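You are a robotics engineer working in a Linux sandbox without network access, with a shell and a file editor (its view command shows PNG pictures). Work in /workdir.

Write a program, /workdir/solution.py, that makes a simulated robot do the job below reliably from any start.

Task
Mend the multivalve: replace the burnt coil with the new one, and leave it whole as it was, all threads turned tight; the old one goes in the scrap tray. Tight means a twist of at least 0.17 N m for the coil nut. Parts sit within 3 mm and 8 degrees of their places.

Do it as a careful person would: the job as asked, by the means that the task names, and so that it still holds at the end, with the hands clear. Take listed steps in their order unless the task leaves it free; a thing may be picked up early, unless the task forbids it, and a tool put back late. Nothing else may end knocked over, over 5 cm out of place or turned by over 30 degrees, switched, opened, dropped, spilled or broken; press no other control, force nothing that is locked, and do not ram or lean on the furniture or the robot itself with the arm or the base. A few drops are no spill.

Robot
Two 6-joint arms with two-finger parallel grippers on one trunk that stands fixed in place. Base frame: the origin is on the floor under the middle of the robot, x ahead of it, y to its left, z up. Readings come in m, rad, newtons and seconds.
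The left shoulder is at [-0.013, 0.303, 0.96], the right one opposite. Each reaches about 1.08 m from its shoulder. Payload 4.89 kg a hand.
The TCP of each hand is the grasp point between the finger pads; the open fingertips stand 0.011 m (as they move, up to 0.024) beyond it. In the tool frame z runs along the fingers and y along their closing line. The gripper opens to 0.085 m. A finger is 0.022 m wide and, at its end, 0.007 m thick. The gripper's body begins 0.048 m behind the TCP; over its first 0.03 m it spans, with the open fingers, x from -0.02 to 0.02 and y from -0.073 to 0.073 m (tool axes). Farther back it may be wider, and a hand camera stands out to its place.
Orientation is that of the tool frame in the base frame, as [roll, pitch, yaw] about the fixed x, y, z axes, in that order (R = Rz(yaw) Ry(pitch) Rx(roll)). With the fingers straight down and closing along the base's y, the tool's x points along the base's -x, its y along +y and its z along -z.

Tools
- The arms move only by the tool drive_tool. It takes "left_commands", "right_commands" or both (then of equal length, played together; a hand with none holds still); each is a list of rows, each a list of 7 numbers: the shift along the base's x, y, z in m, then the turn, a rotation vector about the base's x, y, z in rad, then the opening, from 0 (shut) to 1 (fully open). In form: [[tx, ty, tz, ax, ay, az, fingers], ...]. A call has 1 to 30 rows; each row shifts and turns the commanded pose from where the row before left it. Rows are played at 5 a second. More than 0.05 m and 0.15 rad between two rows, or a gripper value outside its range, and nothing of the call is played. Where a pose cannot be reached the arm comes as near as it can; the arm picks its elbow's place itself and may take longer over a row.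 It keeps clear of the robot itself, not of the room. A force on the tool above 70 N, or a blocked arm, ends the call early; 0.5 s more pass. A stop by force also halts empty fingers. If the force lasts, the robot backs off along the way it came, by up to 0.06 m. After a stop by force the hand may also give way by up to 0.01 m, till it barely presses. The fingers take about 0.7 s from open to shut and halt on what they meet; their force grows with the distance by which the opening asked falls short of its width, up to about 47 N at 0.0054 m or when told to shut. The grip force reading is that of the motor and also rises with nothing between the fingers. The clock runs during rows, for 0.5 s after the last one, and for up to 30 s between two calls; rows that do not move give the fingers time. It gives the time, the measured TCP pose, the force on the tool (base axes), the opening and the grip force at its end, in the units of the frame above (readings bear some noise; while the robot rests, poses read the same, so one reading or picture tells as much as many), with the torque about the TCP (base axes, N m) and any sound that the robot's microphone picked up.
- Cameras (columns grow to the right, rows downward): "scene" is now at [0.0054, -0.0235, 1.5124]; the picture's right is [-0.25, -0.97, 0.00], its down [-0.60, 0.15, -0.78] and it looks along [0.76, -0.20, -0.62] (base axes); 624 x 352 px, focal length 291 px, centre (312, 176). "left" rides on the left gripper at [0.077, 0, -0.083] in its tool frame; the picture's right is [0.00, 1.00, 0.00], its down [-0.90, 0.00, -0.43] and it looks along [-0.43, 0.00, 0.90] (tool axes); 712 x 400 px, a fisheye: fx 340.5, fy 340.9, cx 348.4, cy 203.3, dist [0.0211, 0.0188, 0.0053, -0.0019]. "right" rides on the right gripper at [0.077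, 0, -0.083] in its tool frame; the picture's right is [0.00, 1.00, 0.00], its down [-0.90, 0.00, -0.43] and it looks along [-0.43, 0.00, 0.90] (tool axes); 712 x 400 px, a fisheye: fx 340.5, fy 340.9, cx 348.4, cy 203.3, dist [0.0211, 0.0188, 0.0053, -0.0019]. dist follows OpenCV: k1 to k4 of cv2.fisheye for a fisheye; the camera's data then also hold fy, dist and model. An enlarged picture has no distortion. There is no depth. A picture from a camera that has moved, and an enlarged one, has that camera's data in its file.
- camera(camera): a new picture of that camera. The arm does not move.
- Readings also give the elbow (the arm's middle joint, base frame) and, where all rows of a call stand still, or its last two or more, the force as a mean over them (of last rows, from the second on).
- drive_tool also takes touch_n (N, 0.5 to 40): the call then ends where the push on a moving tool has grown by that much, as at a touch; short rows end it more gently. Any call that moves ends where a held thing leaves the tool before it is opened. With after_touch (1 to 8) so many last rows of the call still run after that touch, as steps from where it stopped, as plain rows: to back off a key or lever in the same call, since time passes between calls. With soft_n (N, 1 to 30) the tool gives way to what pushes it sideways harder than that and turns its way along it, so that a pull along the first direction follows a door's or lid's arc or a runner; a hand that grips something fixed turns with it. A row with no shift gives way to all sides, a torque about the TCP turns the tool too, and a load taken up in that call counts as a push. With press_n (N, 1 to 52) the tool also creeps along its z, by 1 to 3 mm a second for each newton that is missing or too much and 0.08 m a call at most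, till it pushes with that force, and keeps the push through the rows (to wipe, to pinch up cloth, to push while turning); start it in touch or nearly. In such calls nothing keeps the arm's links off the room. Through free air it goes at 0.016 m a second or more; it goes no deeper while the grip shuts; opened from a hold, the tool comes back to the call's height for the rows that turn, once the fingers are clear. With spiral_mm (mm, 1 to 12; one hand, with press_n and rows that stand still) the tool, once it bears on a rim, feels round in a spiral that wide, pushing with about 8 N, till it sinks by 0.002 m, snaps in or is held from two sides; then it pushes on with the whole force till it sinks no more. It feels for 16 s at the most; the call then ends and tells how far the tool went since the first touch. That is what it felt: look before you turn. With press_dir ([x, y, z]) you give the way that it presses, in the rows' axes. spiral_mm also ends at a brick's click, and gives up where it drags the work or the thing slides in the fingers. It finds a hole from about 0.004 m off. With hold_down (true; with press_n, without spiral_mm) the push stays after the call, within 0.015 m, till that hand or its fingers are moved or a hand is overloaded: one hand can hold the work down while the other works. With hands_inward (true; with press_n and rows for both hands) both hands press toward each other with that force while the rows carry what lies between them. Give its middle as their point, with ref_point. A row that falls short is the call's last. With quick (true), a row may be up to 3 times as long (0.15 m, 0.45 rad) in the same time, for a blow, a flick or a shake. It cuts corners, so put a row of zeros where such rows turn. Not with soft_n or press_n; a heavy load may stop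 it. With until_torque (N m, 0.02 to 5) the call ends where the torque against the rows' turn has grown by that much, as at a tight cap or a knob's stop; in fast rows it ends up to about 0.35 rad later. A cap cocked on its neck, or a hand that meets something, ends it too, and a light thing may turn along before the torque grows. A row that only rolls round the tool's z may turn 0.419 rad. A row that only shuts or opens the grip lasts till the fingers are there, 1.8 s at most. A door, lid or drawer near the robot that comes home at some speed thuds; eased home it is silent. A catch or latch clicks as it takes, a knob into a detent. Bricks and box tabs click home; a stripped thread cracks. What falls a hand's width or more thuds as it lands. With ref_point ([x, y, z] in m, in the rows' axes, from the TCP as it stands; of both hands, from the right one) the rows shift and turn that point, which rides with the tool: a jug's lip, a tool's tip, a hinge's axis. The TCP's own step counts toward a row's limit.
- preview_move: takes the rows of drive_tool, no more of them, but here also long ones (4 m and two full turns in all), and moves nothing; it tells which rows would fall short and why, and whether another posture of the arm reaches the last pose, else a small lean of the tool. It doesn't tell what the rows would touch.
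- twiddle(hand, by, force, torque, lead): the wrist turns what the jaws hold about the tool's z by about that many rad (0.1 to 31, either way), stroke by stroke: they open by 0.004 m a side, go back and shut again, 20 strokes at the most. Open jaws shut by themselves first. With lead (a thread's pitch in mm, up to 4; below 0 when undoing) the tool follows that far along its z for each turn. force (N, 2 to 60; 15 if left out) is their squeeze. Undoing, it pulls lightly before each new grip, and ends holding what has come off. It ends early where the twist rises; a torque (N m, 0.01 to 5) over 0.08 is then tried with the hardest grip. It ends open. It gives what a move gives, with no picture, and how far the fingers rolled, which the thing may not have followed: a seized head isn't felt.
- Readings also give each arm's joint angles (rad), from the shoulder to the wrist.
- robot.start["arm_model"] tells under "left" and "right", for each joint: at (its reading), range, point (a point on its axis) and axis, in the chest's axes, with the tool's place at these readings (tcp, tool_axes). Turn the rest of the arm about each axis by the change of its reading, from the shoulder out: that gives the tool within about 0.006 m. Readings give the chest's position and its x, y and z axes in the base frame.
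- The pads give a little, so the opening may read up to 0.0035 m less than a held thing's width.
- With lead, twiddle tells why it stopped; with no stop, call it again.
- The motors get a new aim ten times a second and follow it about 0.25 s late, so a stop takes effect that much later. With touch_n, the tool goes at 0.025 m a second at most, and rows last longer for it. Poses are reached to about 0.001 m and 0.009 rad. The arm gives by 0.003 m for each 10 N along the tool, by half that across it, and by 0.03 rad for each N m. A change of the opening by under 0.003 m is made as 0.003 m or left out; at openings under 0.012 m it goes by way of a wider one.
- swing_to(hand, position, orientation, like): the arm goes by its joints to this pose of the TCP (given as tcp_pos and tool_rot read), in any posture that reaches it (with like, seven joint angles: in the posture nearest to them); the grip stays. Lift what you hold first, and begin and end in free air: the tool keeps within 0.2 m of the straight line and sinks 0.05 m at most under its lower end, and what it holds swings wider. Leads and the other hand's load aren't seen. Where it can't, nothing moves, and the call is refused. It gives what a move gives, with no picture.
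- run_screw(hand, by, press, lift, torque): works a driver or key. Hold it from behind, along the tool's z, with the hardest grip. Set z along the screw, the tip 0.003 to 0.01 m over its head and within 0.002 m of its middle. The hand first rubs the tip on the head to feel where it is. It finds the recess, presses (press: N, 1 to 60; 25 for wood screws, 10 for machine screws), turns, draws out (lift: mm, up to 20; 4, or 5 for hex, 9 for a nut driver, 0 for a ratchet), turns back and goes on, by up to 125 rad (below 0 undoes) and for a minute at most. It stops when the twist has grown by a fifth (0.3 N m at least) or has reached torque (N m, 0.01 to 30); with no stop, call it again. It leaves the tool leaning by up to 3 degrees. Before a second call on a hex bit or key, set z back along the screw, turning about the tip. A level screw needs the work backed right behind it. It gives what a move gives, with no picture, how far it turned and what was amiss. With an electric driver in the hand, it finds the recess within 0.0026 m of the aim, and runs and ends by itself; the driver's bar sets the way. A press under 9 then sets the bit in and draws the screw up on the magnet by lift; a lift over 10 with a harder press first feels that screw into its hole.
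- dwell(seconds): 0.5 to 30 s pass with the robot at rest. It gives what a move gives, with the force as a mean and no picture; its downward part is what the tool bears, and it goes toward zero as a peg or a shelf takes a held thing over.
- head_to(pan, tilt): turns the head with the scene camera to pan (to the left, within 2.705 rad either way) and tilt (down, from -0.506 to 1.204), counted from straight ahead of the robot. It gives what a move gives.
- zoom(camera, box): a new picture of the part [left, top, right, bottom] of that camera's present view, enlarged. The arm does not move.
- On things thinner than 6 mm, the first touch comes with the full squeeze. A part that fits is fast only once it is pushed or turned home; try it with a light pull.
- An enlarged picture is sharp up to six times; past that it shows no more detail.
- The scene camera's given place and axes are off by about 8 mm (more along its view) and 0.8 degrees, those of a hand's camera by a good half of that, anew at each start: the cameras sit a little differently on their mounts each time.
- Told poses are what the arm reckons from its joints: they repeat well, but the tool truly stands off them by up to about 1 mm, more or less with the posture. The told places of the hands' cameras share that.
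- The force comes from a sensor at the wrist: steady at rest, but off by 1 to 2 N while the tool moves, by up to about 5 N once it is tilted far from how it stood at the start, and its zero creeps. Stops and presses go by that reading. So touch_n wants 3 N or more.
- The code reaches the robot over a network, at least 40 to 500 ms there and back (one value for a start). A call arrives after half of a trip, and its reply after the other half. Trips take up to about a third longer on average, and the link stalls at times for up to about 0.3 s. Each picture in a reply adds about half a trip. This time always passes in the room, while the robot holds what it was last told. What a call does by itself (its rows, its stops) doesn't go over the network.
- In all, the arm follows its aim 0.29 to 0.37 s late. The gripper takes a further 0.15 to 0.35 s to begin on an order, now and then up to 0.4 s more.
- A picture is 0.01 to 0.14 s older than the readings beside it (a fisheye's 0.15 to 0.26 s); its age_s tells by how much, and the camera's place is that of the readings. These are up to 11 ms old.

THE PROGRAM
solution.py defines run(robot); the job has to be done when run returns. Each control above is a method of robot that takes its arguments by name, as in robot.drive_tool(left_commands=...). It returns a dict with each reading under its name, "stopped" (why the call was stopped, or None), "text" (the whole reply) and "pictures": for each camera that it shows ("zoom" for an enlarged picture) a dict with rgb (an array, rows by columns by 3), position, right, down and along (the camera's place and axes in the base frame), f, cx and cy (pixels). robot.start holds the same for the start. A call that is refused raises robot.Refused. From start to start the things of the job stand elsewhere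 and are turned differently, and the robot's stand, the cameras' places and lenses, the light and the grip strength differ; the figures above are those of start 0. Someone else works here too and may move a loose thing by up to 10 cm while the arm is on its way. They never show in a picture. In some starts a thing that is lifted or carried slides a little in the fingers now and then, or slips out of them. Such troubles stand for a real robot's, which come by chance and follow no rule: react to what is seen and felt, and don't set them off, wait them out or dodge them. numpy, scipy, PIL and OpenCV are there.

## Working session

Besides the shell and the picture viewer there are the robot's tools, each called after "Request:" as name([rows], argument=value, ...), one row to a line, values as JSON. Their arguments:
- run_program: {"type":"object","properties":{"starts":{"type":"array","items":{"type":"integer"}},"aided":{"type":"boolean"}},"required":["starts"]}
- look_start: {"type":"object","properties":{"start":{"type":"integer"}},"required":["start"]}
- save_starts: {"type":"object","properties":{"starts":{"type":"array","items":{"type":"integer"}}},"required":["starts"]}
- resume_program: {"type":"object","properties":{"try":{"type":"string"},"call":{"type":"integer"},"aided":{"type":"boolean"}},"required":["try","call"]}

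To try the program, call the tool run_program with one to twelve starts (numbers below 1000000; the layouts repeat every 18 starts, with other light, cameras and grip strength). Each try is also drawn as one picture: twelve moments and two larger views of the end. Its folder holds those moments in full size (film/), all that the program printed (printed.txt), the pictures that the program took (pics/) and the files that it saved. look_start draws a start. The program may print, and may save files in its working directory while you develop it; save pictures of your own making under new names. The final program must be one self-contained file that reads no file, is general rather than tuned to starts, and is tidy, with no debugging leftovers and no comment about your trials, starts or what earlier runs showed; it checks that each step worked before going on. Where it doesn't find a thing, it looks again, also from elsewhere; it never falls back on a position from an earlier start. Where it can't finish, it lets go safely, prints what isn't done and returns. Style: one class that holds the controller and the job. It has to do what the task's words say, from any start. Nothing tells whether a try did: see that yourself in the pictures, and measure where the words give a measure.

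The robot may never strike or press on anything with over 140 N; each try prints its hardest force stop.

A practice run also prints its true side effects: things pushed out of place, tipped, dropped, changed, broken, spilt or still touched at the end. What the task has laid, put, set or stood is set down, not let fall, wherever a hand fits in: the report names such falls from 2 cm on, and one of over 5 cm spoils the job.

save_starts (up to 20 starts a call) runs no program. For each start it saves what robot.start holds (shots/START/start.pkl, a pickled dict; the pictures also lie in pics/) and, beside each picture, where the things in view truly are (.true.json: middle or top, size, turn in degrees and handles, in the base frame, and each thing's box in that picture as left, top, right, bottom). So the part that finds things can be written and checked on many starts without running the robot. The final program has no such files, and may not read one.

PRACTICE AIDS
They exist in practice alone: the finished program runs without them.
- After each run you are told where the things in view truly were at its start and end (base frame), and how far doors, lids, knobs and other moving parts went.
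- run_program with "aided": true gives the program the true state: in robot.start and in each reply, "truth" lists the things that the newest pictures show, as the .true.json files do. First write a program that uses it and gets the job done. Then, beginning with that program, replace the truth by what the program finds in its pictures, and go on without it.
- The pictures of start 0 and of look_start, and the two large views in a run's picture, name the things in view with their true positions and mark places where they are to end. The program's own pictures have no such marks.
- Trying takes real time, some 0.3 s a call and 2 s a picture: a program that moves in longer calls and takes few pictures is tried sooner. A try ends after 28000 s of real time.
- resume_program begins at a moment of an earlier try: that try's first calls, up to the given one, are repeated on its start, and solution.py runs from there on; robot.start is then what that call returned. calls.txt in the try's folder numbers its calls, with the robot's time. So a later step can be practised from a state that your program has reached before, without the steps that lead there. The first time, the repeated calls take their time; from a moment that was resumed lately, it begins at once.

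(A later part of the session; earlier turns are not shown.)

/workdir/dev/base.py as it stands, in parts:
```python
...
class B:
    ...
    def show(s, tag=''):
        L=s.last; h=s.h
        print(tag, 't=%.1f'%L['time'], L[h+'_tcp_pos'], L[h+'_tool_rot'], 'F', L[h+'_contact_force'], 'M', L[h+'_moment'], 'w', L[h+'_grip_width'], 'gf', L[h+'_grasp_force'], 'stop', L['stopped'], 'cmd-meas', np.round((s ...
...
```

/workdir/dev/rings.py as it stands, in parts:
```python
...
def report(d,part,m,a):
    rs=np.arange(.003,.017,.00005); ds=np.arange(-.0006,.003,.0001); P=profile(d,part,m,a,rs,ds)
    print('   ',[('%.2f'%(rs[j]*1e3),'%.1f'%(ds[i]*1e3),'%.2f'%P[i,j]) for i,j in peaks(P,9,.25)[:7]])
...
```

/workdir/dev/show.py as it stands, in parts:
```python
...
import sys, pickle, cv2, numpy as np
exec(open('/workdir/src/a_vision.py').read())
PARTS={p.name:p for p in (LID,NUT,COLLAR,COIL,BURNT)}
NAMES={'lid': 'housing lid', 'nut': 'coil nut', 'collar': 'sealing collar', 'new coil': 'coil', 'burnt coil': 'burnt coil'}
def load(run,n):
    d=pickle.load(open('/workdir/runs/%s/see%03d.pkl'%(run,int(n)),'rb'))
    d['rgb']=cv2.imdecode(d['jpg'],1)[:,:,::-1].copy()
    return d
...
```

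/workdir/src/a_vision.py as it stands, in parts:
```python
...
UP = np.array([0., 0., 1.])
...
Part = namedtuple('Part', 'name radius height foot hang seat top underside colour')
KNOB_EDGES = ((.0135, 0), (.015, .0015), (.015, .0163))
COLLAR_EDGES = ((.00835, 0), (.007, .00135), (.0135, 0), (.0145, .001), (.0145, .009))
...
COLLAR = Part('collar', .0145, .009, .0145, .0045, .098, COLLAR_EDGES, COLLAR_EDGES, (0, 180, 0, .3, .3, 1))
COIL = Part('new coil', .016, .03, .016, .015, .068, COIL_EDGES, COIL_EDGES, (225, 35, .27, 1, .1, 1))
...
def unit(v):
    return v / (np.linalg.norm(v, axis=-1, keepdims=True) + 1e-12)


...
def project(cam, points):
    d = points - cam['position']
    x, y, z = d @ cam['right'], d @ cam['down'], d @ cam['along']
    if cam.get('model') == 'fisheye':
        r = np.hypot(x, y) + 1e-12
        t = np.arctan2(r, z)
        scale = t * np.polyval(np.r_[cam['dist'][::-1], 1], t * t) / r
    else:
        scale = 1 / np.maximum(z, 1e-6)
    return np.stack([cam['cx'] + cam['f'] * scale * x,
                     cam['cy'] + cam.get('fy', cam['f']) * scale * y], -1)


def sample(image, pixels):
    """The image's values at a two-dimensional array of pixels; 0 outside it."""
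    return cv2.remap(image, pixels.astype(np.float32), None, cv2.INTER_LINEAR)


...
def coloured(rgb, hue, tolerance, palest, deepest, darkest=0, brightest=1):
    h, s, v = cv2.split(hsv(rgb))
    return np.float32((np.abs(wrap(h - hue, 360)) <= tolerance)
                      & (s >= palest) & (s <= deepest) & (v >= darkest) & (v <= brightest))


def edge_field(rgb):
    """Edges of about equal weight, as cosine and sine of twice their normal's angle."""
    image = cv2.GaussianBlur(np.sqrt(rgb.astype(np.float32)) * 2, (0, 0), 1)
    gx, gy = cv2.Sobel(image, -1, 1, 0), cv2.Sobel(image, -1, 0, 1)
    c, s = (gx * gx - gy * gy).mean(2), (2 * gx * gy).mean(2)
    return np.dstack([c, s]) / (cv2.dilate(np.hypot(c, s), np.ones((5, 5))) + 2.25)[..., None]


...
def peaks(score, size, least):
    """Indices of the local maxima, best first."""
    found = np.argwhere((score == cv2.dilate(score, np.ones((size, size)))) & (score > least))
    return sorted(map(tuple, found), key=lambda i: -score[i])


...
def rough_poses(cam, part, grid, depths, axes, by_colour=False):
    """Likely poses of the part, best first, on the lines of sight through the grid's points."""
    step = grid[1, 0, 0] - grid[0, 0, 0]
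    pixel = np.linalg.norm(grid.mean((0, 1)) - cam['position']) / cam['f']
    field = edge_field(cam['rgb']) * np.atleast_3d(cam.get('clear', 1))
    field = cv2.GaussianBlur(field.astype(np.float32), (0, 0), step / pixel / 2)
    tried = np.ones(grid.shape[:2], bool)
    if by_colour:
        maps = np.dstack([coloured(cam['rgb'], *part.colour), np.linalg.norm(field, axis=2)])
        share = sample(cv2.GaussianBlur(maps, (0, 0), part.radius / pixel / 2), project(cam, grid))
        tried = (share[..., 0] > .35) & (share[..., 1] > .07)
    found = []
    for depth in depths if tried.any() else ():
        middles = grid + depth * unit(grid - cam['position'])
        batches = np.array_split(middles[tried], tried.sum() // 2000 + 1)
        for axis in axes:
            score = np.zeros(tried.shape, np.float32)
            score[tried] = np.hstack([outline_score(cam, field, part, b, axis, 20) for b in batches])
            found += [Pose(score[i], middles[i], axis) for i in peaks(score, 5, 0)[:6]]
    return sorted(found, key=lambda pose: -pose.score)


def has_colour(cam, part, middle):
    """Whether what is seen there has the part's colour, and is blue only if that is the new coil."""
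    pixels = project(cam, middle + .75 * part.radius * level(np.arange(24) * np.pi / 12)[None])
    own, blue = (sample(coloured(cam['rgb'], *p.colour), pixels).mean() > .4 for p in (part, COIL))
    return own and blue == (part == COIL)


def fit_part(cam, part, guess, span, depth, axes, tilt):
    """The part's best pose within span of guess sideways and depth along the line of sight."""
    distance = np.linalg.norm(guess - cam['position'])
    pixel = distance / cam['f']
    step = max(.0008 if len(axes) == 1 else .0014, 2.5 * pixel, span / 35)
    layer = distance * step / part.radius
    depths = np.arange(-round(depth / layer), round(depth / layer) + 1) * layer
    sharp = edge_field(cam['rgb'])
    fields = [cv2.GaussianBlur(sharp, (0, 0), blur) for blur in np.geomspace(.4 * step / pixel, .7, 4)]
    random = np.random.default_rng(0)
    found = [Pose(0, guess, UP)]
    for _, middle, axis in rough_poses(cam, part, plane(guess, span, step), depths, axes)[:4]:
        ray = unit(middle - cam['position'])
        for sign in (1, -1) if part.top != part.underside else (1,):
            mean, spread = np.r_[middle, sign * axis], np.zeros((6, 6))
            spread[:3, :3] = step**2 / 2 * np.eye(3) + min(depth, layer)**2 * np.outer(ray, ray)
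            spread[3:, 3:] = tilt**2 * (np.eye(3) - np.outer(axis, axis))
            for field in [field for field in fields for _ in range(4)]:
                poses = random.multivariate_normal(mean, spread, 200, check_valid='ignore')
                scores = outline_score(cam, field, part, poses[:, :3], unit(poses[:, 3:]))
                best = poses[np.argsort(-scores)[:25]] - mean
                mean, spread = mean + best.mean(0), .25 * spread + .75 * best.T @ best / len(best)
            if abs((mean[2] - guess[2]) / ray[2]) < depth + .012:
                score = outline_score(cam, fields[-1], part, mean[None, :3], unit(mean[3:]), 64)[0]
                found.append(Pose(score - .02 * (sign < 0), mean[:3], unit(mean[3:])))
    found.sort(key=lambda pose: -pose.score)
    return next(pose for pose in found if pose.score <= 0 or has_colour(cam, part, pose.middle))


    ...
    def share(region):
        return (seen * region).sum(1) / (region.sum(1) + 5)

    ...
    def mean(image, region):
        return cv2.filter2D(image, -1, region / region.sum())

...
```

```bash
cd /workdir && grep -v '^      ' runs/015_start1/log.txt | cut -c1-170 | sed -n '/^FLIP/,$p'; echo; grep -v '^      ' runs/015_start7/log.txt | cut -c1-170 | sed -n '/^FLIP/,$p' | grep -v '^LOWER\|^RELEASE\|^GRASP\|^PLAN'
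```

```text
FLIP collar
PARK collar t=265
PLAN_GRASP collar t=265
  yaw-heading 0.20 lean 0.59
    see#30 collar 0.56 [671.2 277.8 768.4] d [-0.1 -0.2 0.4] ax [0.003 -0.004 -1.000] ERR [0.2 -1.2 0.4] tilt 0 yaw -48.0 0.4s
GRASP collar t=276
    see#31 collar 0.44 [745.5 173.1 820.4] d [-0.2 0.0 -0.3] ax [-0.804 -0.595 0.002] ERR [0.5 -0.9 -0.6] tilt 90 yaw -54.0 0.3s
LOWER  t=294
  short 2.3
RELEASE  t=298
    see#32 collar 0.50 [748.6 171.5 777.2] d [2.0 -0.7 -2.9] ax [-0.790 -0.613 -0.001] ERR [0.6 -0.5 0.2] tilt 90 yaw -52.0 0.3s
PLAN_GRASP collar t=302
  yaw-heading 0.82 lean 0.59
    see#33 collar 0.30 [749.6 171.9 776.7] d [1.1 0.4 -0.5] ax [-0.797 -0.602 0.045] ERR [1.6 -0.1 -0.3] tilt 90 yaw -52.0 0.4s
GRASP collar t=311
    see#34 collar 0.38 [746.3 217.6 812.2] d [0.1 -0.2 1.0] ax [-0.004 0.012 1.000] ERR [0.3 -0.4 0.2] tilt 178 yaw 160.0 0.3s
LOWER  t=332
  short 3.0
RELEASE  t=337
    see#35 collar 0.47 [746.6 217.1 768.1] d [0.4 -0.9 -2.7] ax [0.011 -0.011 1.000]  0.3s
PLAN_GRASP collar t=340
  yaw-heading 0.00 lean 0.00
    see#36 collar 0.38 [747.3 216.4 767.9] d [0.7 -0.7 -0.2] ax [-0.053 0.014 0.998]  0.4s
    see#37 collar 0.35 [746.7 216.5 767.6] d [-0.6 0.1 -0.3] ax [0.004 0.000 1.000]  0.3s
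    see#38 collar 0.33 [747.3 216.5 768.3] d [0.0 0.1 0.5] ax [-0.052 0.015 0.999]  0.2s
    see#39 collar 0.33 [747.1 216.4 768.3] d [-0.2 -0.0 0.4] ax [-0.005 -0.003 1.000]  0.3s
FLIP new coil
PARK new coil t=366
PLAN_GRASP new coil t=366
  yaw-heading 0.00 lean 0.59
    see#40 new coil 0.55 [888.3 185.1 779.2] d [-0.8 0.3 1.0] ax [-0.002 0.000 -1.000]  0.5s
GRASP new coil t=377
    see#41 new coil 0.48 [835.4 173.0 822.8] d [-0.1 0.3 0.6] ax [-0.501 -0.865 -0.006]  0.4s
LOWER  t=396
  short 1.1
RELEASE  t=401
    see#42 new coil 0.52 [838.9 171.1 779.7] d [2.3 -1.5 -0.5] ax [-0.490 -0.872 0.001]  0.4s
PLAN_GRASP new coil t=405
  yaw-heading 1.20 lean 0.59
    see#43 new coil 0.35 [838.5 170.1 779.8] d [-0.4 -1.0 0.1] ax [-0.492 -0.870 0.044]  0.5s
GRASP new coil t=413
    see#44 new coil 0.39 [880.4 234.5 820.1] d [-0.1 1.7 -1.3] ax [0.012 0.013 1.000]  0.4s
LOWER  t=436
  short -0.3
RELEASE  t=441
    see#45 new coil 0.43 [881.5 233.0 778.4] d [0.1 0.1 -0.4] ax [0.008 -0.034 0.999]  0.4s
PLAN_GRASP new coil t=445
  yaw-heading 0.00 lean 0.00
    see#46 new coil 0.40 [882.4 232.0 779.3] d [0.9 -0.9 0.8] ax [-0.048 0.000 0.999]  0.5s
    see#47 new coil 0.32 [881.9 232.1 779.3] d [-0.5 0.1 0.1] ax [-0.004 -0.013 1.000]  0.3s
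    see#48 new coil 0.33 [882.2 231.9 779.6] d [-0.2 -0.1 0.3] ax [-0.066 0.010 0.998]  0.3s
    see#49 new coil 0.32 [881.9 232.4 779.2] d [-0.6 0.4 -0.0] ax [0.012 -0.039 0.999]  0.3s

FLIP collar
PARK collar t=352
  yaw-heading -1.37 lean 0.59
    see#39 collar 0.59 [946.5 -348.4 761.2] d [-0.3 -0.8 0.4] ax [0.004 0.002 -1.000] ERR [0.5 -0.4 0.2] tilt 0 yaw -136.0 0.4s
    see#40 collar 0.41 [676.6 -332.3 813.5] d [-0.1 -0.3 0.2] ax [0.344 -0.939 -0.003] ERR [0.6 -0.3 -0.5] tilt 90 yaw 20.0 0.3s
  short 3.3
    see#41 collar 0.46 [675.9 -331.7 770.2] d [-0.4 0.7 -3.1] ax [0.373 -0.928 0.001] ERR [-0.1 0.3 0.2] tilt 90 yaw 22.0 0.3s
  yaw-heading 2.03 lean 0.59
    see#42 collar 0.00 [675.9 -331.7 770.2] d [0.0 0.0 0.0] ax [0.000 0.000 1.000] ERR [-0.1 0.3 0.2] tilt 90 yaw 22.0 0.5s
SEARCH collar t=416
    wide#43
    see#44 collar 0.00 [677.9 -331.7 760.6] d [0.0 0.0 0.0] ax [0.000 0.000 1.000] ERR [1.9 0.3 -9.4] tilt 90 yaw 22.0 0.6s
    see#45 collar 0.16 [582.6 -150.6 836.8] d [3.9 -17.8 23.1] ax [-0.043 0.800 0.599] ERR [-93.4 181.4 66.8] tilt 90 yaw 22.0 0.6s
    see#46 collar 0.00 [754.2 -357.6 790.5] d [0.0 0.0 0.0] ax [0.000 0.000 1.000] ERR [78.2 -25.6 20.5] tilt 90 yaw 22.0 0.6s
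    see#47 collar 0.12 [953.9 -342.8 773.4] d [33.8 4.7 -29.3] ax [-0.834 0.072 0.546] ERR [277.9 -10.8 3.4] tilt 90 yaw 22.0 0.5s
    see#48 collar 0.00 [769.9 -343.7 760.6] d [0.0 0.0 0.0] ax [0.000 0.000 1.000] ERR [93.9 -11.7 -9.4] tilt 90 yaw 22.0 0.5s
    see#49 collar 0.00 [787.9 -375.7 760.6] d [0.0 0.0 0.0] ax [0.000 0.000 1.000] ERR [111.9 -43.7 -9.4] tilt 90 yaw 22.0 0.6s
    wide#50
    see#51 collar 0.36 [752.8 -375.6 760.6] d [-5.3 -13.1 -32.6] ax [0.959 0.067 0.274] ERR [76.8 -43.6 -9.4] tilt 90 yaw 22.0 0.8s
    see#52 collar 0.00 [779.9 -321.7 760.6] d [0.0 0.0 0.0] ax [0.000 0.000 1.000] ERR [103.9 10.3 -9.4] tilt 90 yaw 22.0 0.7s
    see#53 collar 0.00 [511.9 -277.7 760.6] d [0.0 0.0 0.0] ax [0.000 0.000 1.000] ERR [-164.1 54.3 -9.4] tilt 90 yaw 22.0 0.6s
    see#54 collar 0.00 [727.9 -267.7 760.6] d [0.0 0.0 0.0] ax [0.000 0.000 1.000] ERR [51.9 64.3 -9.4] tilt 90 yaw 22.0 0.6s
    see#55 collar 0.32 [719.3 -285.3 813.8] d [17.0 8.7 -9.2] ax [0.965 0.077 0.253] ERR [43.3 46.7 43.8] tilt 90 yaw 22.0 0.8s
    see#56 collar 0.04 [650.6 -253.8 778.5] d [0.7 -14.2 17.9] ax [-0.329 0.828 0.455] ERR [-25.4 78.2 8.5] tilt 90 yaw 22.0 0.6s
    wide#57
    see#58 collar 0.00 [752.8 -375.6 760.6] d [0.0 0.0 0.0] ax [0.000 0.000 1.000] ERR [76.8 -43.6 -9.4] tilt 90 yaw 22.0 0.3s
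    see#59 collar 0.00 [719.3 -285.3 813.8] d [0.0 0.0 0.0] ax [0.000 0.000 1.000] ERR [43.3 46.7 43.8] tilt 90 yaw 22.0 0.3s
    see#60 collar 0.37 [675.2 -336.7 747.6] d [-0.7 -5.0 -13.0] ax [-0.362 0.930 -0.058] ERR [-0.8 -4.7 -22.4] tilt 90 yaw 22.0 0.6s
    see#61 collar 0.00 [855.9 -293.7 760.6] d [0.0 0.0 0.0] ax [0.000 0.000 1.000] ERR [179.9 38.3 -9.4] tilt 90 yaw 22.0 0.6s
    see#62 collar 0.25 [848.4 -332.6 782.1] d [-7.5 3.1 21.5] ax [0.198 -0.232 0.952] ERR [172.4 -0.6 12.1] tilt 90 yaw 22.0 0.6s
    see#63 collar 0.34 [807.4 -263.4 737.3] d [-0.5 -13.7 -23.3] ax [-0.541 0.814 -0.211] ERR [131.4 68.6 -32.7] tilt 90 yaw 22.0 0.5s
    see#64 collar 0.00 [547.9 -717.7 760.6] d [0.0 0.0 0.0] ax [0.000 0.000 1.000] ERR [-128.1 -385.7 -9.4] tilt 90 yaw 22.0 0.6s
    see#65 collar 0.00 [353.1 -414.1 807.6] d [0.0 0.0 0.0] ax [0.000 0.000 1.000] ERR [-322.9 -82.1 37.6] tilt 90 yaw 22.0 0.7s
    wide#66
    see#67 collar 0.00 [675.2 -336.7 747.6] d [0.0 0.0 0.0] ax [0.000 0.000 1.000] ERR [-0.8 -4.7 -22.4] tilt 90 yaw 22.0 0.3s
    see#68 collar 0.00 [752.8 -375.6 760.6] d [0.0 0.0 0.0] ax [0.000 0.000 1.000] ERR [76.8 -43.6 -9.4] tilt 90 yaw 22.0 0.3s
    see#69 collar 0.00 [807.4 -263.4 737.3] d [0.0 0.0 0.0] ax [0.000 0.000 1.000] ERR [131.4 68.6 -32.7] tilt 90 yaw 22.0 0.3s
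    see#70 collar 0.00 [765.9 -275.7 760.6] d [0.0 0.0 0.0] ax [0.000 0.000 1.000] ERR [89.9 56.3 -9.4] tilt 90 yaw 22.0 0.6s
    see#71 collar 0.31 [782.1 -126.3 746.6] d [3.5 21.2 -46.0] ax [0.926 0.303 0.225] ERR [106.1 205.7 -23.4] tilt 90 yaw 22.0 0.7s
    see#72 collar 0.00 [799.9 -245.7 760.6] d [0.0 0.0 0.0] ax [0.000 0.000 1.000] ERR [123.9 86.3 -9.4] tilt 90 yaw 22.0 0.6s
    see#73 collar 0.00 [827.5 -283.1 794.6] d [0.0 0.0 0.0] ax [0.000 0.000 1.000] ERR [151.5 48.9 24.6] tilt 90 yaw 22.0 0.6s
    see#74 collar 0.00 [757.9 -333.7 760.6] d [0.0 0.0 0.0] ax [0.000 0.000 1.000] ERR [81.9 -1.7 -9.4] tilt 90 yaw 22.0 0.6s
    see#75 collar 0.26 [828.5 -322.4 815.0] d [-6.4 2.5 20.6] ax [-0.383 0.050 0.922] ERR [152.5 9.6 45.0] tilt 90 yaw 22.0 0.6s
    wide#76
    see#77 collar 0.19 [666.6 -349.2 735.5] d [-8.6 -12.4 -12.0] ax [-0.394 0.899 -0.192] ERR [-9.4 -17.2 -34.5] tilt 90 yaw 22.0 0.3s
    see#78 collar 0.00 [752.8 -375.6 760.6] d [0.0 0.0 0.0] ax [0.000 0.000 1.000] ERR [76.8 -43.6 -9.4] tilt 90 yaw 22.0 0.3s
    see#79 collar 0.00 [807.4 -263.4 737.3] d [0.0 0.0 0.0] ax [0.000 0.000 1.000] ERR [131.4 68.6 -32.7] tilt 90 yaw 22.0 0.4s
    see#80 collar 0.49 [675.9 -330.6 770.6] d [4.0 9.1 10.0] ax [-0.371 0.929 0.001] ERR [-0.1 1.4 0.6] tilt 90 yaw 22.0 0.6s
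    wide#81
    see#82 collar 0.00 [675.9 -330.6 770.6] d [0.0 0.0 0.0] ax [0.000 0.000 1.000] ERR [-0.1 1.4 0.6] tilt 90 yaw 22.0 0.3s
    see#83 collar 0.00 [675.2 -336.7 747.6] d [0.0 0.0 0.0] ax [0.000 0.000 1.000] ERR [-0.8 -4.7 -22.4] tilt 90 yaw 22.0 0.3s
    see#84 collar 0.00 [752.8 -375.6 760.6] d [0.0 0.0 0.0] ax [0.000 0.000 1.000] ERR [76.8 -43.6 -9.4] tilt 90 yaw 22.0 0.1s
    see#85 collar 0.00 [677.9 -329.7 760.6] d [0.0 0.0 0.0] ax [0.000 0.000 1.000] ERR [1.9 2.3 -9.4] tilt 90 yaw 22.0 0.7s
    see#86 collar 0.33 [610.5 -253.5 795.9] d [8.6 7.4 1.6] ax [0.990 0.069 -0.123] ERR [-65.5 78.5 25.9] tilt 90 yaw 22.0 0.6s
    see#87 collar 0.00 [574.5 -69.0 813.6] d [0.0 0.0 0.0] ax [0.000 0.000 1.000] ERR [-101.5 263.0 43.6] tilt 90 yaw 22.0 0.6s
    see#88 collar 0.00 [669.9 -147.7 760.6] d [0.0 0.0 0.0] ax [0.000 0.000 1.000] ERR [-6.1 184.3 -9.4] tilt 90 yaw 22.0 0.5s
    see#89 collar 0.00 [299.9 -473.7 760.6] d [0.0 0.0 0.0] ax [0.000 0.000 1.000] ERR [-376.1 -141.7 -9.4] tilt 90 yaw 22.0 0.6s
    see#90 collar 0.22 [523.1 -231.2 767.0] d [3.2 -3.5 6.4] ax [-0.904 0.117 0.412] ERR [-152.9 100.8 -3.0] tilt 90 yaw 22.0 0.6s
    wide#91
    see#92 collar 0.36 [675.8 -330.4 766.9] d [-0.1 0.2 -3.7] ax [-0.375 0.927 0.032] ERR [-0.2 1.6 -3.1] tilt 90 yaw 22.0 0.3s
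  yaw-heading 2.02 lean -0.98
    see#93 collar 0.46 [675.9 -331.8 770.4] d [0.0 -1.2 -0.2] ax [-0.372 0.928 -0.002] ERR [-0.1 0.2 0.4] tilt 90 yaw 22.0 0.4s
    see#94 collar 0.44 [678.2 -257.4 803.7] d [1.0 0.3 0.1] ax [-0.007 0.008 1.000] ERR [1.2 0.6 -0.3] tilt 1 yaw -51.0 0.3s
  short 2.2
    see#95 collar 0.57 [675.7 -259.3 761.2] d [-0.9 -1.7 -1.9] ax [0.001 0.001 1.000] ERR [0.7 0.7 0.2] tilt 0 yaw -51.0 0.3s
  yaw-heading 0.00 lean 0.00
    see#96 collar 0.60 [675.4 -259.4 760.5] d [-0.2 -0.2 -0.8] ax [-0.000 -0.003 1.000] ERR [0.4 0.6 -0.5] tilt 0 yaw -51.0 0.4s
    see#97 collar 0.62 [675.2 -259.7 760.6] d [-0.3 -0.3 0.1] ax [-0.001 -0.000 1.000] ERR [0.2 0.3 -0.4] tilt 0 yaw -51.0 0.3s
    see#98 collar 0.62 [675.5 -259.2 760.8] d [0.1 0.2 0.3] ax [0.002 0.000 1.000] ERR [0.5 0.8 -0.2] tilt 0 yaw -51.0 0.3s
    see#99 collar 0.64 [674.9 -258.9 760.5] d [-0.5 0.5 0.0] ax [-0.003 -0.001 1.000] ERR [-0.1 1.1 -0.5] tilt 0 yaw -51.0 0.3s
FLIP new coil
PARK new coil t=677
  yaw-heading 0.20 lean 0.59
    see#100 new coil 0.59 [780.4 -441.7 771.7] d [0.6 0.9 0.6] ax [-0.004 -0.003 -1.000] ERR [0.4 0.3 -0.3] tilt 0 yaw -77.0 0.4s
    see#101 new coil 0.47 [721.8 -482.1 814.9] d [0.1 0.1 0.3] ax [-0.879 -0.478 -0.004] ERR [-0.2 -0.1 -0.1] tilt 90 yaw -61.0 0.4s
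  short 1.6
    see#102 new coil 0.54 [719.8 -479.1 772.0] d [-2.0 3.4 -1.1] ax [-0.874 -0.486 0.001] ERR [-0.2 -0.1 -0.0] tilt 90 yaw -61.0 0.4s
  yaw-heading 0.80 lean 0.59
    see#103 new coil 0.38 [719.4 -479.2 772.1] d [-0.4 -0.2 0.1] ax [-0.874 -0.484 0.042] ERR [-0.6 -0.2 0.1] tilt 90 yaw -61.0 0.4s
    see#104 new coil 0.37 [782.1 -451.9 812.6] d [0.5 1.0 -1.3] ax [0.015 -0.021 1.000] ERR [0.1 2.1 -0.4] tilt 178 yaw 166.0 0.3s
  short 0.7
    see#105 new coil 0.46 [782.2 -453.9 771.5] d [-0.1 -1.1 -0.5] ax [-0.003 -0.006 1.000]  0.3s
  yaw-heading 0.00 lean 0.00
    see#106 new coil 0.39 [782.6 -454.5 771.6] d [0.4 -0.5 0.1] ax [-0.047 0.009 0.999]  0.4s
    see#107 new coil 0.37 [781.8 -454.5 771.1] d [-0.8 -0.1 -0.5] ax [0.007 0.006 1.000]  0.3s
    see#108 new coil 0.32 [782.3 -454.2 772.2] d [-0.3 0.3 0.5] ax [-0.059 0.012 0.998]  0.2s
    see#109 new coil 0.37 [781.8 -453.7 771.1] d [-0.8 0.8 -0.5] ax [0.000 -0.007 1.000]  0.3s
```

```bash
cd /workdir && python3 dev/show.py /tmp/a.png 4 380 015_start1:33,35,37,43,45,47 015_start7:42,82,92,97,102,107
```

```text
(no output)
```

View /tmp/a.png

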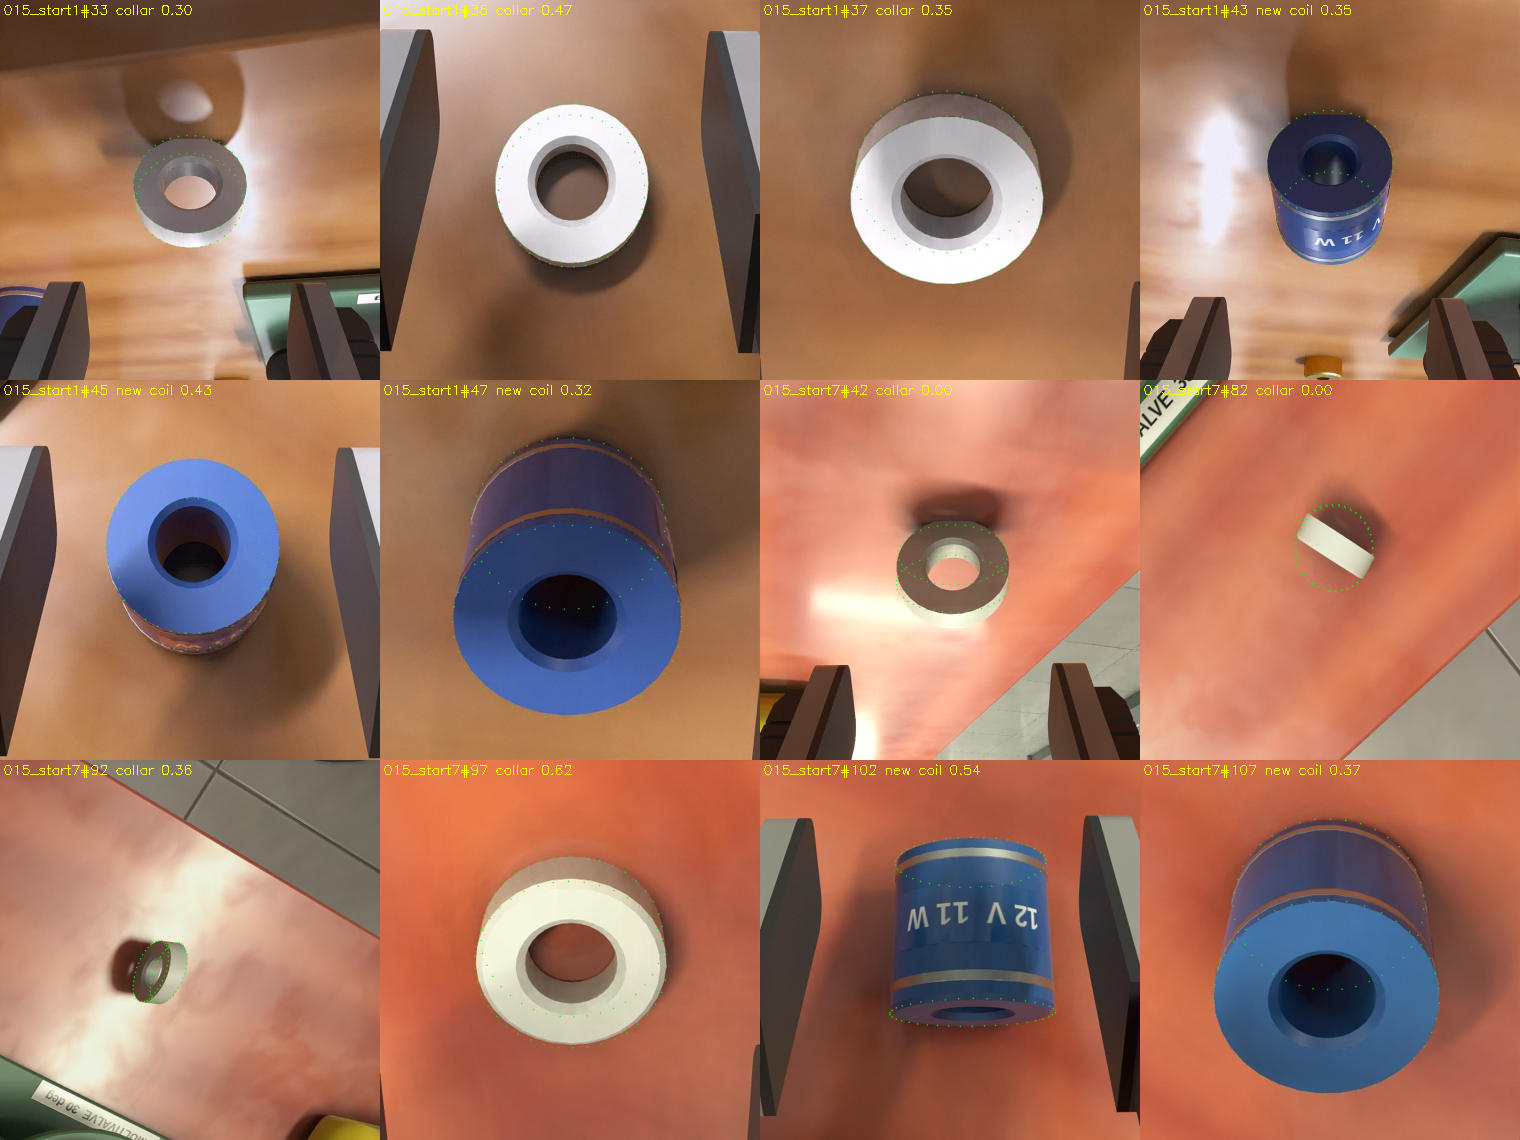

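```bash
cd /workdir && cat dev/rings.py; cat dev/colstat.py
```

```text
import sys; sys.path.insert(0,'dev')
from show import *
def profile(d,part,mid,axis,rs,depths=(0,)):
    f=cv2.GaussianBlur(edge_field(d['rgb']),(0,0),.7); out=[]
    a=unit(np.cross(axis,[.3,.9,.1])); b=np.cross(axis,a); t=np.arange(128)*np.pi/64
    for dep in depths:
      row=[]
      for r in rs:
        P=mid+axis*(part.height/2-dep)+r*(np.cos(t)[:,None]*a+np.sin(t)[:,None]*b); p=project(d,P)
        T=unit(np.roll(p,-1,0)-np.roll(p,1,0)); s=sample(f,p[None])[0]
        row.append((s[:,0]*(T[:,1]**2-T[:,0]**2)-s[:,1]*2*T[:,0]*T[:,1]).mean())
      out.append(row)
    return np.float32(out)
def report(d,part,m,a):
    rs=np.arange(.003,.017,.00005); ds=np.arange(-.0006,.003,.0001); P=profile(d,part,m,a,rs,ds)
    print('   ',[('%.2f'%(rs[j]*1e3),'%.1f'%(ds[i]*1e3),'%.2f'%P[i,j]) for i,j in peaks(P,9,.25)[:7]])
if __name__=='__main__':
  N2=NUT._replace(rings=((.0125,0),),arcs=((.0125,.011),))
  for n in (52,54):
    d=load('014_start14',n); s,m,a=fit_part(d,N2,d['fit'][1],.004,.005,[UP],0); print(s,m); report(d,N2,m,a)
  for run,n in (('014_start14',45),('014_start8',27),('014_start8',40),('014_start8',38)):
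    d=load(run,n); report(d,PARTS[d['part']],*d['fit'][1:])
import sys,glob; sys.path.insert(0,'dev')
from show import *
from collections import defaultdict
R=defaultdict(list)
for f in sorted(glob.glob('runs/0[1-9][0-9]_start*/see*.pkl')):
    run=f.split('/')[1]
    if run<sys.argv[1]: continue
    d=load(run,f[-7:-4])
    if d['part'] not in PARTS or not d.get('fit'): continue
    t=d['truth'].get(NAMES[d['part']]); part=PARTS[d['part']]
    if not t or t['tilt']>10: continue
    c=np.array(t['centre'])+(.032*UP if part==LID else 0)
    s,m,a=d['fit']
    if np.linalg.norm(m-c)>.012: continue
    around=m+.75*part.radius*level(np.arange(24)*np.pi/12)
    H=sample(hsv(d['rgb']),project(d,around[None]))[0]
    share=sample(coloured(d['rgb'],*part.colour),project(d,around[None])).mean()
    blue=sample(coloured(d['rgb'],*COIL.colour),project(d,around[None])).mean()
    R[d['part']].append([*np.median(H,0),share,blue,s])
np.set_printoptions(precision=2,suppress=True,linewidth=150)
for k,v in R.items():
    print(k,len(v),' h s v share blue score'); print(np.percentile(v,[0,5,50,95,100],axis=0))
```

```bash
cd /workdir && cat > dev/t11.py <<'E'
import sys; sys.path.insert(0,'dev')
from rings import *
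E=((.0145,0),(.0145,.008))
C2=COLLAR._replace(top=E,underside=E)
for run,n in (('015_start1',35),('015_start1',37),('015_start1',38),('015_start1',39)):
    d=load(run,n); s,m,a=fit_part(d,C2,d['fit'][1],.004,.005,[UP],0); print(s,m); report(d,C2,m,a)
E=((.016,0),(.016,.029))
C2=COIL._replace(top=E,underside=E)
for run,n in (('015_start1',45),('015_start1',47),('015_start1',48),('015_start7',107),('015_start7',108)):
    d=load(run,n); s,m,a=fit_part(d,C2,d['fit'][1],.004,.005,[UP],0); print(s,m); report(d,C2,m,a)
# side rings of lying coil
for run,n in (('015_start7',102),('015_start1',42)):
    d=load(run,n); s,m,a=d['fit']; f=cv2.GaussianBlur(edge_field(d['rgb']),(0,0),.7)
    v=unit((d['position']-m)-a*((d['position']-m)@a)); b=np.cross(a,v); t=np.linspace(-.9,.9,40)
    out=[]
    for z in np.arange(-.017,.017,.0001):
        P=m+a*z+.0161*(np.cos(t)[:,None]*v+np.sin(t)[:,None]*b); p=project(d,P); T=unit(np.gradient(p,axis=0)); q=sample(f,p[None])[0]
        out.append((q[:,0]*(T[:,1]**2-T[:,0]**2)-q[:,1]*2*T[:,0]*T[:,1]).mean())
    out=np.float32(out)[None]
    print(a,[('%.1f'%(-17+.1*j),'%.2f'%out[0,j]) for i,j in sorted(peaks(out,7,.25))])
E
python3 dev/t11.py
```

```text
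0.6675398172486567 [0.74655999 0.21712586 0.76724688]
    [('14.50', '-0.1', '0.71'), ('7.05', '1.2', '0.71'), ('8.40', '0.0', '0.60'), ('15.00', '2.0', '0.38')]
0.6398211464526581 [0.74663954 0.21644162 0.76732189]
    [('7.05', '1.3', '0.71'), ('14.50', '-0.1', '0.67'), ('8.35', '0.0', '0.60'), ('8.00', '-0.6', '0.30')]
0.6792727376493803 [0.74709034 0.21658684 0.76811519]
    [('14.45', '0.0', '0.69'), ('7.05', '1.4', '0.69'), ('8.35', '0.0', '0.53'), ('7.40', '2.0', '0.34'), ('6.65', '0.6', '0.33')]
0.646216425871537 [0.74697492 0.21669536 0.76769992]
    [('7.05', '1.3', '0.70'), ('14.45', '0.0', '0.67'), ('8.35', '0.0', '0.57')]
0 [0.88153316 0.23296472 0.7784289 ]
    [('16.25', '2.2', '0.62'), ('8.45', '2.1', '0.49'), ('7.10', '2.9', '0.46'), ('7.80', '-0.3', '0.34')]
0 [0.88188939 0.23210167 0.77932646]
    [('15.95', '0.9', '0.71'), ('7.00', '2.2', '0.67'), ('8.35', '0.8', '0.49'), ('16.50', '1.8', '0.42'), ('16.95', '2.4', '0.34'), ('16.20', '2.6', '0.33'), ('8.00', '0.3', '0.30')]
0 [0.88220615 0.23192576 0.77956338]
    [('16.00', '1.1', '0.72'), ('7.05', '2.5', '0.68'), ('8.40', '1.1', '0.54'), ('16.60', '2.1', '0.45'), ('16.25', '2.9', '0.38'), ('8.05', '0.6', '0.29')]
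0 [ 0.78178961 -0.45454869  0.77114315]
    [('15.95', '0.3', '0.73'), ('7.05', '1.6', '0.69'), ('8.35', '0.3', '0.57'), ('16.45', '1.1', '0.47'), ('16.95', '1.8', '0.31'), ('16.55', '2.9', '0.27')]
0 [ 0.78232551 -0.45420879  0.77215036]
    [('16.00', '1.2', '0.70'), ('7.05', '2.4', '0.65'), ('8.35', '1.1', '0.54'), ('16.50', '2.0', '0.46')]
[-0.87376668 -0.48634405  0.00111934] [('-15.3', '0.64'), ('-14.0', '0.26'), ('-11.8', '0.67'), ('-10.0', '0.72'), ('-5.0', '0.29'), ('2.3', '0.25'), ('6.0', '0.27'), ('11.1', '0.73'), ('12.9', '0.72'), ('14.8', '0.81')]
[-4.89503991e-01 -8.72000844e-01  6.08992032e-04] [('-16.3', '0.26'), ('-15.2', '0.67'), ('-14.0', '0.47'), ('-11.8', '0.66'), ('-10.0', '0.69'), ('5.9', '0.26'), ('11.2', '0.65'), ('12.8', '0.71'), ('14.7', '0.78')]
```

```bash
cd /workdir && python3 - <<'E'
import re
p='src/a_vision.py'; s=open(p).read()
a=s.index("KNOB_EDGES ="); b=s.index("BURNT = ")
s=s[:a]+'''KNOB = ((.0135, 0), (.015, .0015), (.015, .0163))
BORE = ((.00835, 0), (.007, .00135))
LID = Part('lid', .015, .0163, .058, .0722, .062, KNOB, KNOB, (0, 180, 0, .45, 0, .75))
NUT = Part('nut', .0125, .012, .0125, .006, .107,
           ((.00435, 0), (.0115, 0), (.0125, .001), (.0125, .012)),
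           ((.00435, .001), (.00535, 0), (.0125, 0), (.0125, .011)), (45, 27, .15, 1, .15, 1))
COLLAR = Part('collar', .0145, .009, .0145, .0045, .098,
              BORE + ((.0135, 0), (.0145, .001), (.0145, .009)),
              BORE + ((.0145, 0), (.0145, 0), (.0145, .008)), (0, 180, 0, .3, .3, 1))
COIL = Part('new coil', .016, .03, .016, .015, .068,
            BORE + ((.015, 0), (.016, .001), (.01615, .005), (.016, .0297)),
            BORE + ((.016, 0), (.016, 0), (.01615, .0037), (.016, .029)), (225, 35, .27, 1, .1, 1))
'''+s[b:]
a=s.index("def has_colour"); b=s.index("def fit_part")
s=s[:a]+'''def has_colour(cam, part, middle, axis):
    """Whether what is seen there has the part's colour, and is blue only if that is the new coil.
    A part on its side mirrors the desk, so that its own colour may not show."""
    ring = unit(np.cross(axis, np.random.default_rng(0).normal(size=(1, 60, 3))))
    pixels = project(cam, middle + .75 * part.radius * ring)
    own, blue = (sample(coloured(cam['rgb'], *p.colour), pixels).mean() > .35 for p in (part, COIL))
    return (own or abs(axis[2]) < .7) and blue == (part == COIL)


'''+s[b:]
s=s.replace("has_colour(cam, part, pose.middle))","has_colour(cam, part, *pose[1:]))")
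s=s.replace("tried = (share[..., 0] > .35) &","tried = (share[..., 0] > .2) &")
open(p,'w').write(s)
E
cat > dev/t12.py <<'E'
"""top vs underside discrimination on saved zooms"""
import sys,glob; sys.path.insert(0,'dev')
from show import *
from multiprocessing import Pool
def job(f):
    run=f.split('/')[1]; n=f[-7:-4]; d=load(run,n)
    if d['part'] not in PARTS or d['part']=='lid' or not d.get('fit') or d['fit'][0]<.25 or len(d.get('axes',[0]))>1: return
    part=PARTS[d['part']]; t=d['truth'].get(NAMES[d['part']])
    s,m,a=d['fit']; a=a*np.sign(a@(d['position']-m))
    r=[]
    for E in (part.top,part.underside):
        P=part._replace(top=E,underside=E)
        import show
        show.has_colour=lambda *a:True
        r.append(fit_part(d,P,m,.004,.005,[a],.04).score)
    return run,n,d['part'],t and t['tilt'],r[0],r[1],np.degrees(np.arccos(a@unit(d['position']-m)))
fs=sorted(sum([glob.glob('runs/%s/see*.pkl'%g) for g in sys.argv[1:]],[]))
with Pool(2) as p: R=[r for r in p.map(job,fs) if r]
pickle.dump(R,open('/tmp/t12.pkl','wb'))
for name in PARTS:
    v=[r for r in R if r[2]==name and r[3] is not None and r[3]<10]
    if v: print(name,len(v),'top',np.percentile([r[4] for r in v],[0,5,50,100]).round(2),'margin',np.percentile([r[4]-r[5] for r in v],[0,5,50,100]).round(2))
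for r in R:
    if r[3] is None or r[3]>10 or r[4]-r[5]<.03: print(r[:4],np.round(r[4:],2))
E
OMP_NUM_THREADS=1 python3 dev/t12.py '015_*' '014_start1*' '014_start8' '014_start6'
```

```text
nut 179 top [0.25 0.49 0.57 0.63] margin [-0.01  0.18  0.3   0.38]
collar 61 top [0.43 0.47 0.54 0.63] margin [0.03 0.05 0.13 0.24]
new coil 26 top [0.39 0.43 0.54 0.65] margin [-0.04 -0.01  0.11  0.26]
burnt coil 33 top [0.18 0.26 0.45 0.58] margin [-0.07 -0.04  0.02  0.2 ]
('014_start10', '030', 'burnt coil', 0) [ 0.41  0.41 28.49]
('014_start10', '039', 'burnt coil', 0) [ 0.18  0.19 84.61]
('014_start10', '040', 'burnt coil', 0) [ 0.23  0.31 85.33]
('014_start10', '041', 'burnt coil', 0) [ 0.3   0.32 85.41]
('014_start10', '058', 'burnt coil', 0) [ 0.29  0.31 85.31]
('014_start10', '059', 'burnt coil', 0) [ 0.28  0.33 85.04]
('014_start10', '060', 'burnt coil', 0) [ 0.32  0.33 84.74]
('014_start10', '061', 'burnt coil', 0) [ 0.31  0.34 84.82]
('014_start10', '062', 'burnt coil', 0) [ 0.31  0.32 84.68]
('014_start10', '063', 'burnt coil', 0) [ 0.31  0.35 85.48]
('014_start10', '064', 'burnt coil', 0) [ 0.28  0.3  84.94]
('014_start10', '065', 'burnt coil', 0) [ 0.29  0.31 85.23]
('014_start11', '031', 'burnt coil', 0) [ 0.43  0.4  30.64]
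('014_start12', '030', 'burnt coil', 0) [ 0.45  0.42 27.05]
('014_start13', '029', 'burnt coil', 0) [ 0.46  0.45 27.48]
('014_start14', '031', 'burnt coil', 0) [ 0.44  0.43 30.47]
('014_start14', '051', 'nut', None) [ 0.3   0.49 22.81]
('014_start14', '052', 'nut', None) [ 0.28  0.48 24.54]
('014_start14', '053', 'nut', 170) [ 0.35  0.54 45.25]
('014_start14', '054', 'nut', 180) [ 0.27  0.52 33.66]
('014_start15', '031', 'burnt coil', 0) [ 0.4   0.39 29.2 ]
('014_start15', '037', 'new coil', 0) [ 0.42  0.45 71.3 ]
('014_start15', '038', 'new coil', 1) [ 0.39  0.43 71.29]
('014_start16', '029', 'burnt coil', 0) [ 0.46  0.45 29.28]
('014_start8', '031', 'burnt coil', 0) [ 0.41  0.39 29.24]
('015_start1', '031', 'collar', 90) [ 0.43  0.31 67.9 ]
('015_start1', '032', 'collar', 90) [ 0.5   0.39 73.56]
('015_start1', '033', 'collar', 90) [ 0.3   0.5  28.46]
('015_start1', '034', 'collar', 178) [ 0.38  0.55 14.32]
('015_start1', '035', 'collar', None) [0.47 0.65 9.61]
('015_start1', '036', 'collar', None) [ 0.38  0.64 26.21]
('015_start1', '037', 'collar', None) [ 0.35  0.64 28.92]
('015_start1', '038', 'collar', None) [ 0.33  0.65 26.24]
('015_start1', '039', 'collar', None) [ 0.3   0.64 29.11]
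('015_start1', '040', 'new coil', None) [ 0.54  0.41 56.99]
('015_start1', '041', 'new coil', None) [ 0.48  0.42 71.93]
('015_start1', '042', 'new coil', None) [ 0.53  0.45 76.28]
('015_start1', '043', 'new coil', None) [ 0.35  0.56 31.14]
('015_start1', '044', 'new coil', None) [ 0.4   0.61 16.57]
('015_start1', '045', 'new coil', None) [ 0.44  0.62 11.01]
('015_start1', '046', 'new coil', None) [ 0.41  0.65 27.16]
('015_start1', '047', 'new coil', None) [ 0.33  0.61 30.21]
('015_start1', '048', 'new coil', None) [ 0.34  0.66 26.04]
('015_start1', '049', 'new coil', None) [ 0.32  0.64 26.77]
('015_start7', '017', 'nut', 0) [ 0.25  0.26 34.36]
('015_start7', '040', 'collar', 90) [ 0.41  0.3  67.72]
('015_start7', '041', 'collar', 90) [ 0.46  0.32 73.66]
('015_start7', '092', 'collar', 90) [ 0.35  0.53 62.13]
('015_start7', '093', 'collar', 90) [ 0.46  0.35 74.57]
('015_start7', '101', 'new coil', 90) [ 0.47  0.48 71.51]
('015_start7', '102', 'new coil', 90) [ 0.55  0.48 75.93]
('015_start7', '103', 'new coil', 90) [ 0.38  0.6  31.07]
('015_start7', '104', 'new coil', 178) [ 0.37  0.63 15.43]
('015_start7', '105', 'new coil', None) [ 0.46  0.64 11.21]
('015_start7', '106', 'new coil', None) [ 0.4   0.64 26.59]
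('015_start7', '107', 'new coil', None) [ 0.37  0.67 28.74]
('015_start7', '108', 'new coil', None) [ 0.33  0.64 25.77]
('015_start7', '109', 'new coil', None) [ 0.37  0.65 28.3 ]
```

```bash
cd /workdir && grep -v '^      ' runs/015_start7/log.txt | cut -c1-150 | sed -n '/^FIND_POST/,/^UNSCREW/p'; python3 dev/show.py /tmp/a.png 4 380 015_start7:12,13,14,15,16,17,18,19
```

```text
FIND_POST  t=98
PLAN_GRASP nut t=98
  yaw-heading 0.00 lean 0.00
    see#16 nut 0.52 [810.8 -285.8 868.7] d [-0.9 16.8 -0.4] ax [-0.000 -0.006 1.000] ERR [0.8 0.2 -1.3] tilt 0 yaw -86.0 0.4s
PLAN_GRASP nut t=103
  yaw-heading 1.57 lean 0.00
    see#17 nut 0.26 [810.1 -296.8 875.6] d [-0.7 -11.0 6.9] ax [0.007 0.137 0.991] ERR [0.1 -10.8 5.6] tilt 0 yaw -86.0 0.5s
SEARCH nut t=110
    wide#18
    see#19 nut 0.00 [811.7 -302.6 869.1] d [0.0 0.0 0.0] ax [0.000 0.000 1.000] ERR [1.7 -16.6 -0.9] tilt 0 yaw -86.0 0.9s
    see#20 nut 0.33 [817.5 -339.0 715.9] d [12.7 -5.2 -46.2] ax [0.019 -0.006 1.000] ERR [7.5 -53.0 -154.1] tilt 0 yaw -86.0 0.6s
    see#21 nut 0.37 [702.3 -194.9 763.8] d [-8.5 -5.1 1.7] ax [-0.167 0.925 0.341] ERR [-107.7 91.1 -106.2] tilt 0 yaw -86.0 0.6s
    see#22 nut 0.54 [810.8 -285.7 868.9] d [-6.4 0.9 40.9] ax [0.000 -0.010 1.000] ERR [0.8 0.3 -1.1] tilt 0 yaw -86.0 0.8s
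    wide#23
    see#24 nut 0.56 [810.4 -285.4 868.8] d [-0.4 0.3 -0.1] ax [-0.006 0.001 1.000] ERR [0.4 0.6 -1.2] tilt 0 yaw -86.0 0.4s
PLAN_GRASP nut t=130
  yaw-heading -0.39 lean 0.00
    see#25 nut 0.52 [810.7 -285.7 869.1] d [0.3 -0.2 0.3] ax [0.002 0.003 1.000] ERR [0.7 0.3 -0.9] tilt 0 yaw -86.0 0.5s
PARK nut t=141
PLAN_GRASP nut t=141
  yaw-heading 0.00 lean 0.00
    see#26 nut 0.52 [810.9 -285.6 868.8] d [0.2 0.1 -0.3] ax [-0.002 0.008 1.000] ERR [0.9 0.4 -1.2] tilt 0 yaw -86.0 0.5s
UNSCREW  t=144
```

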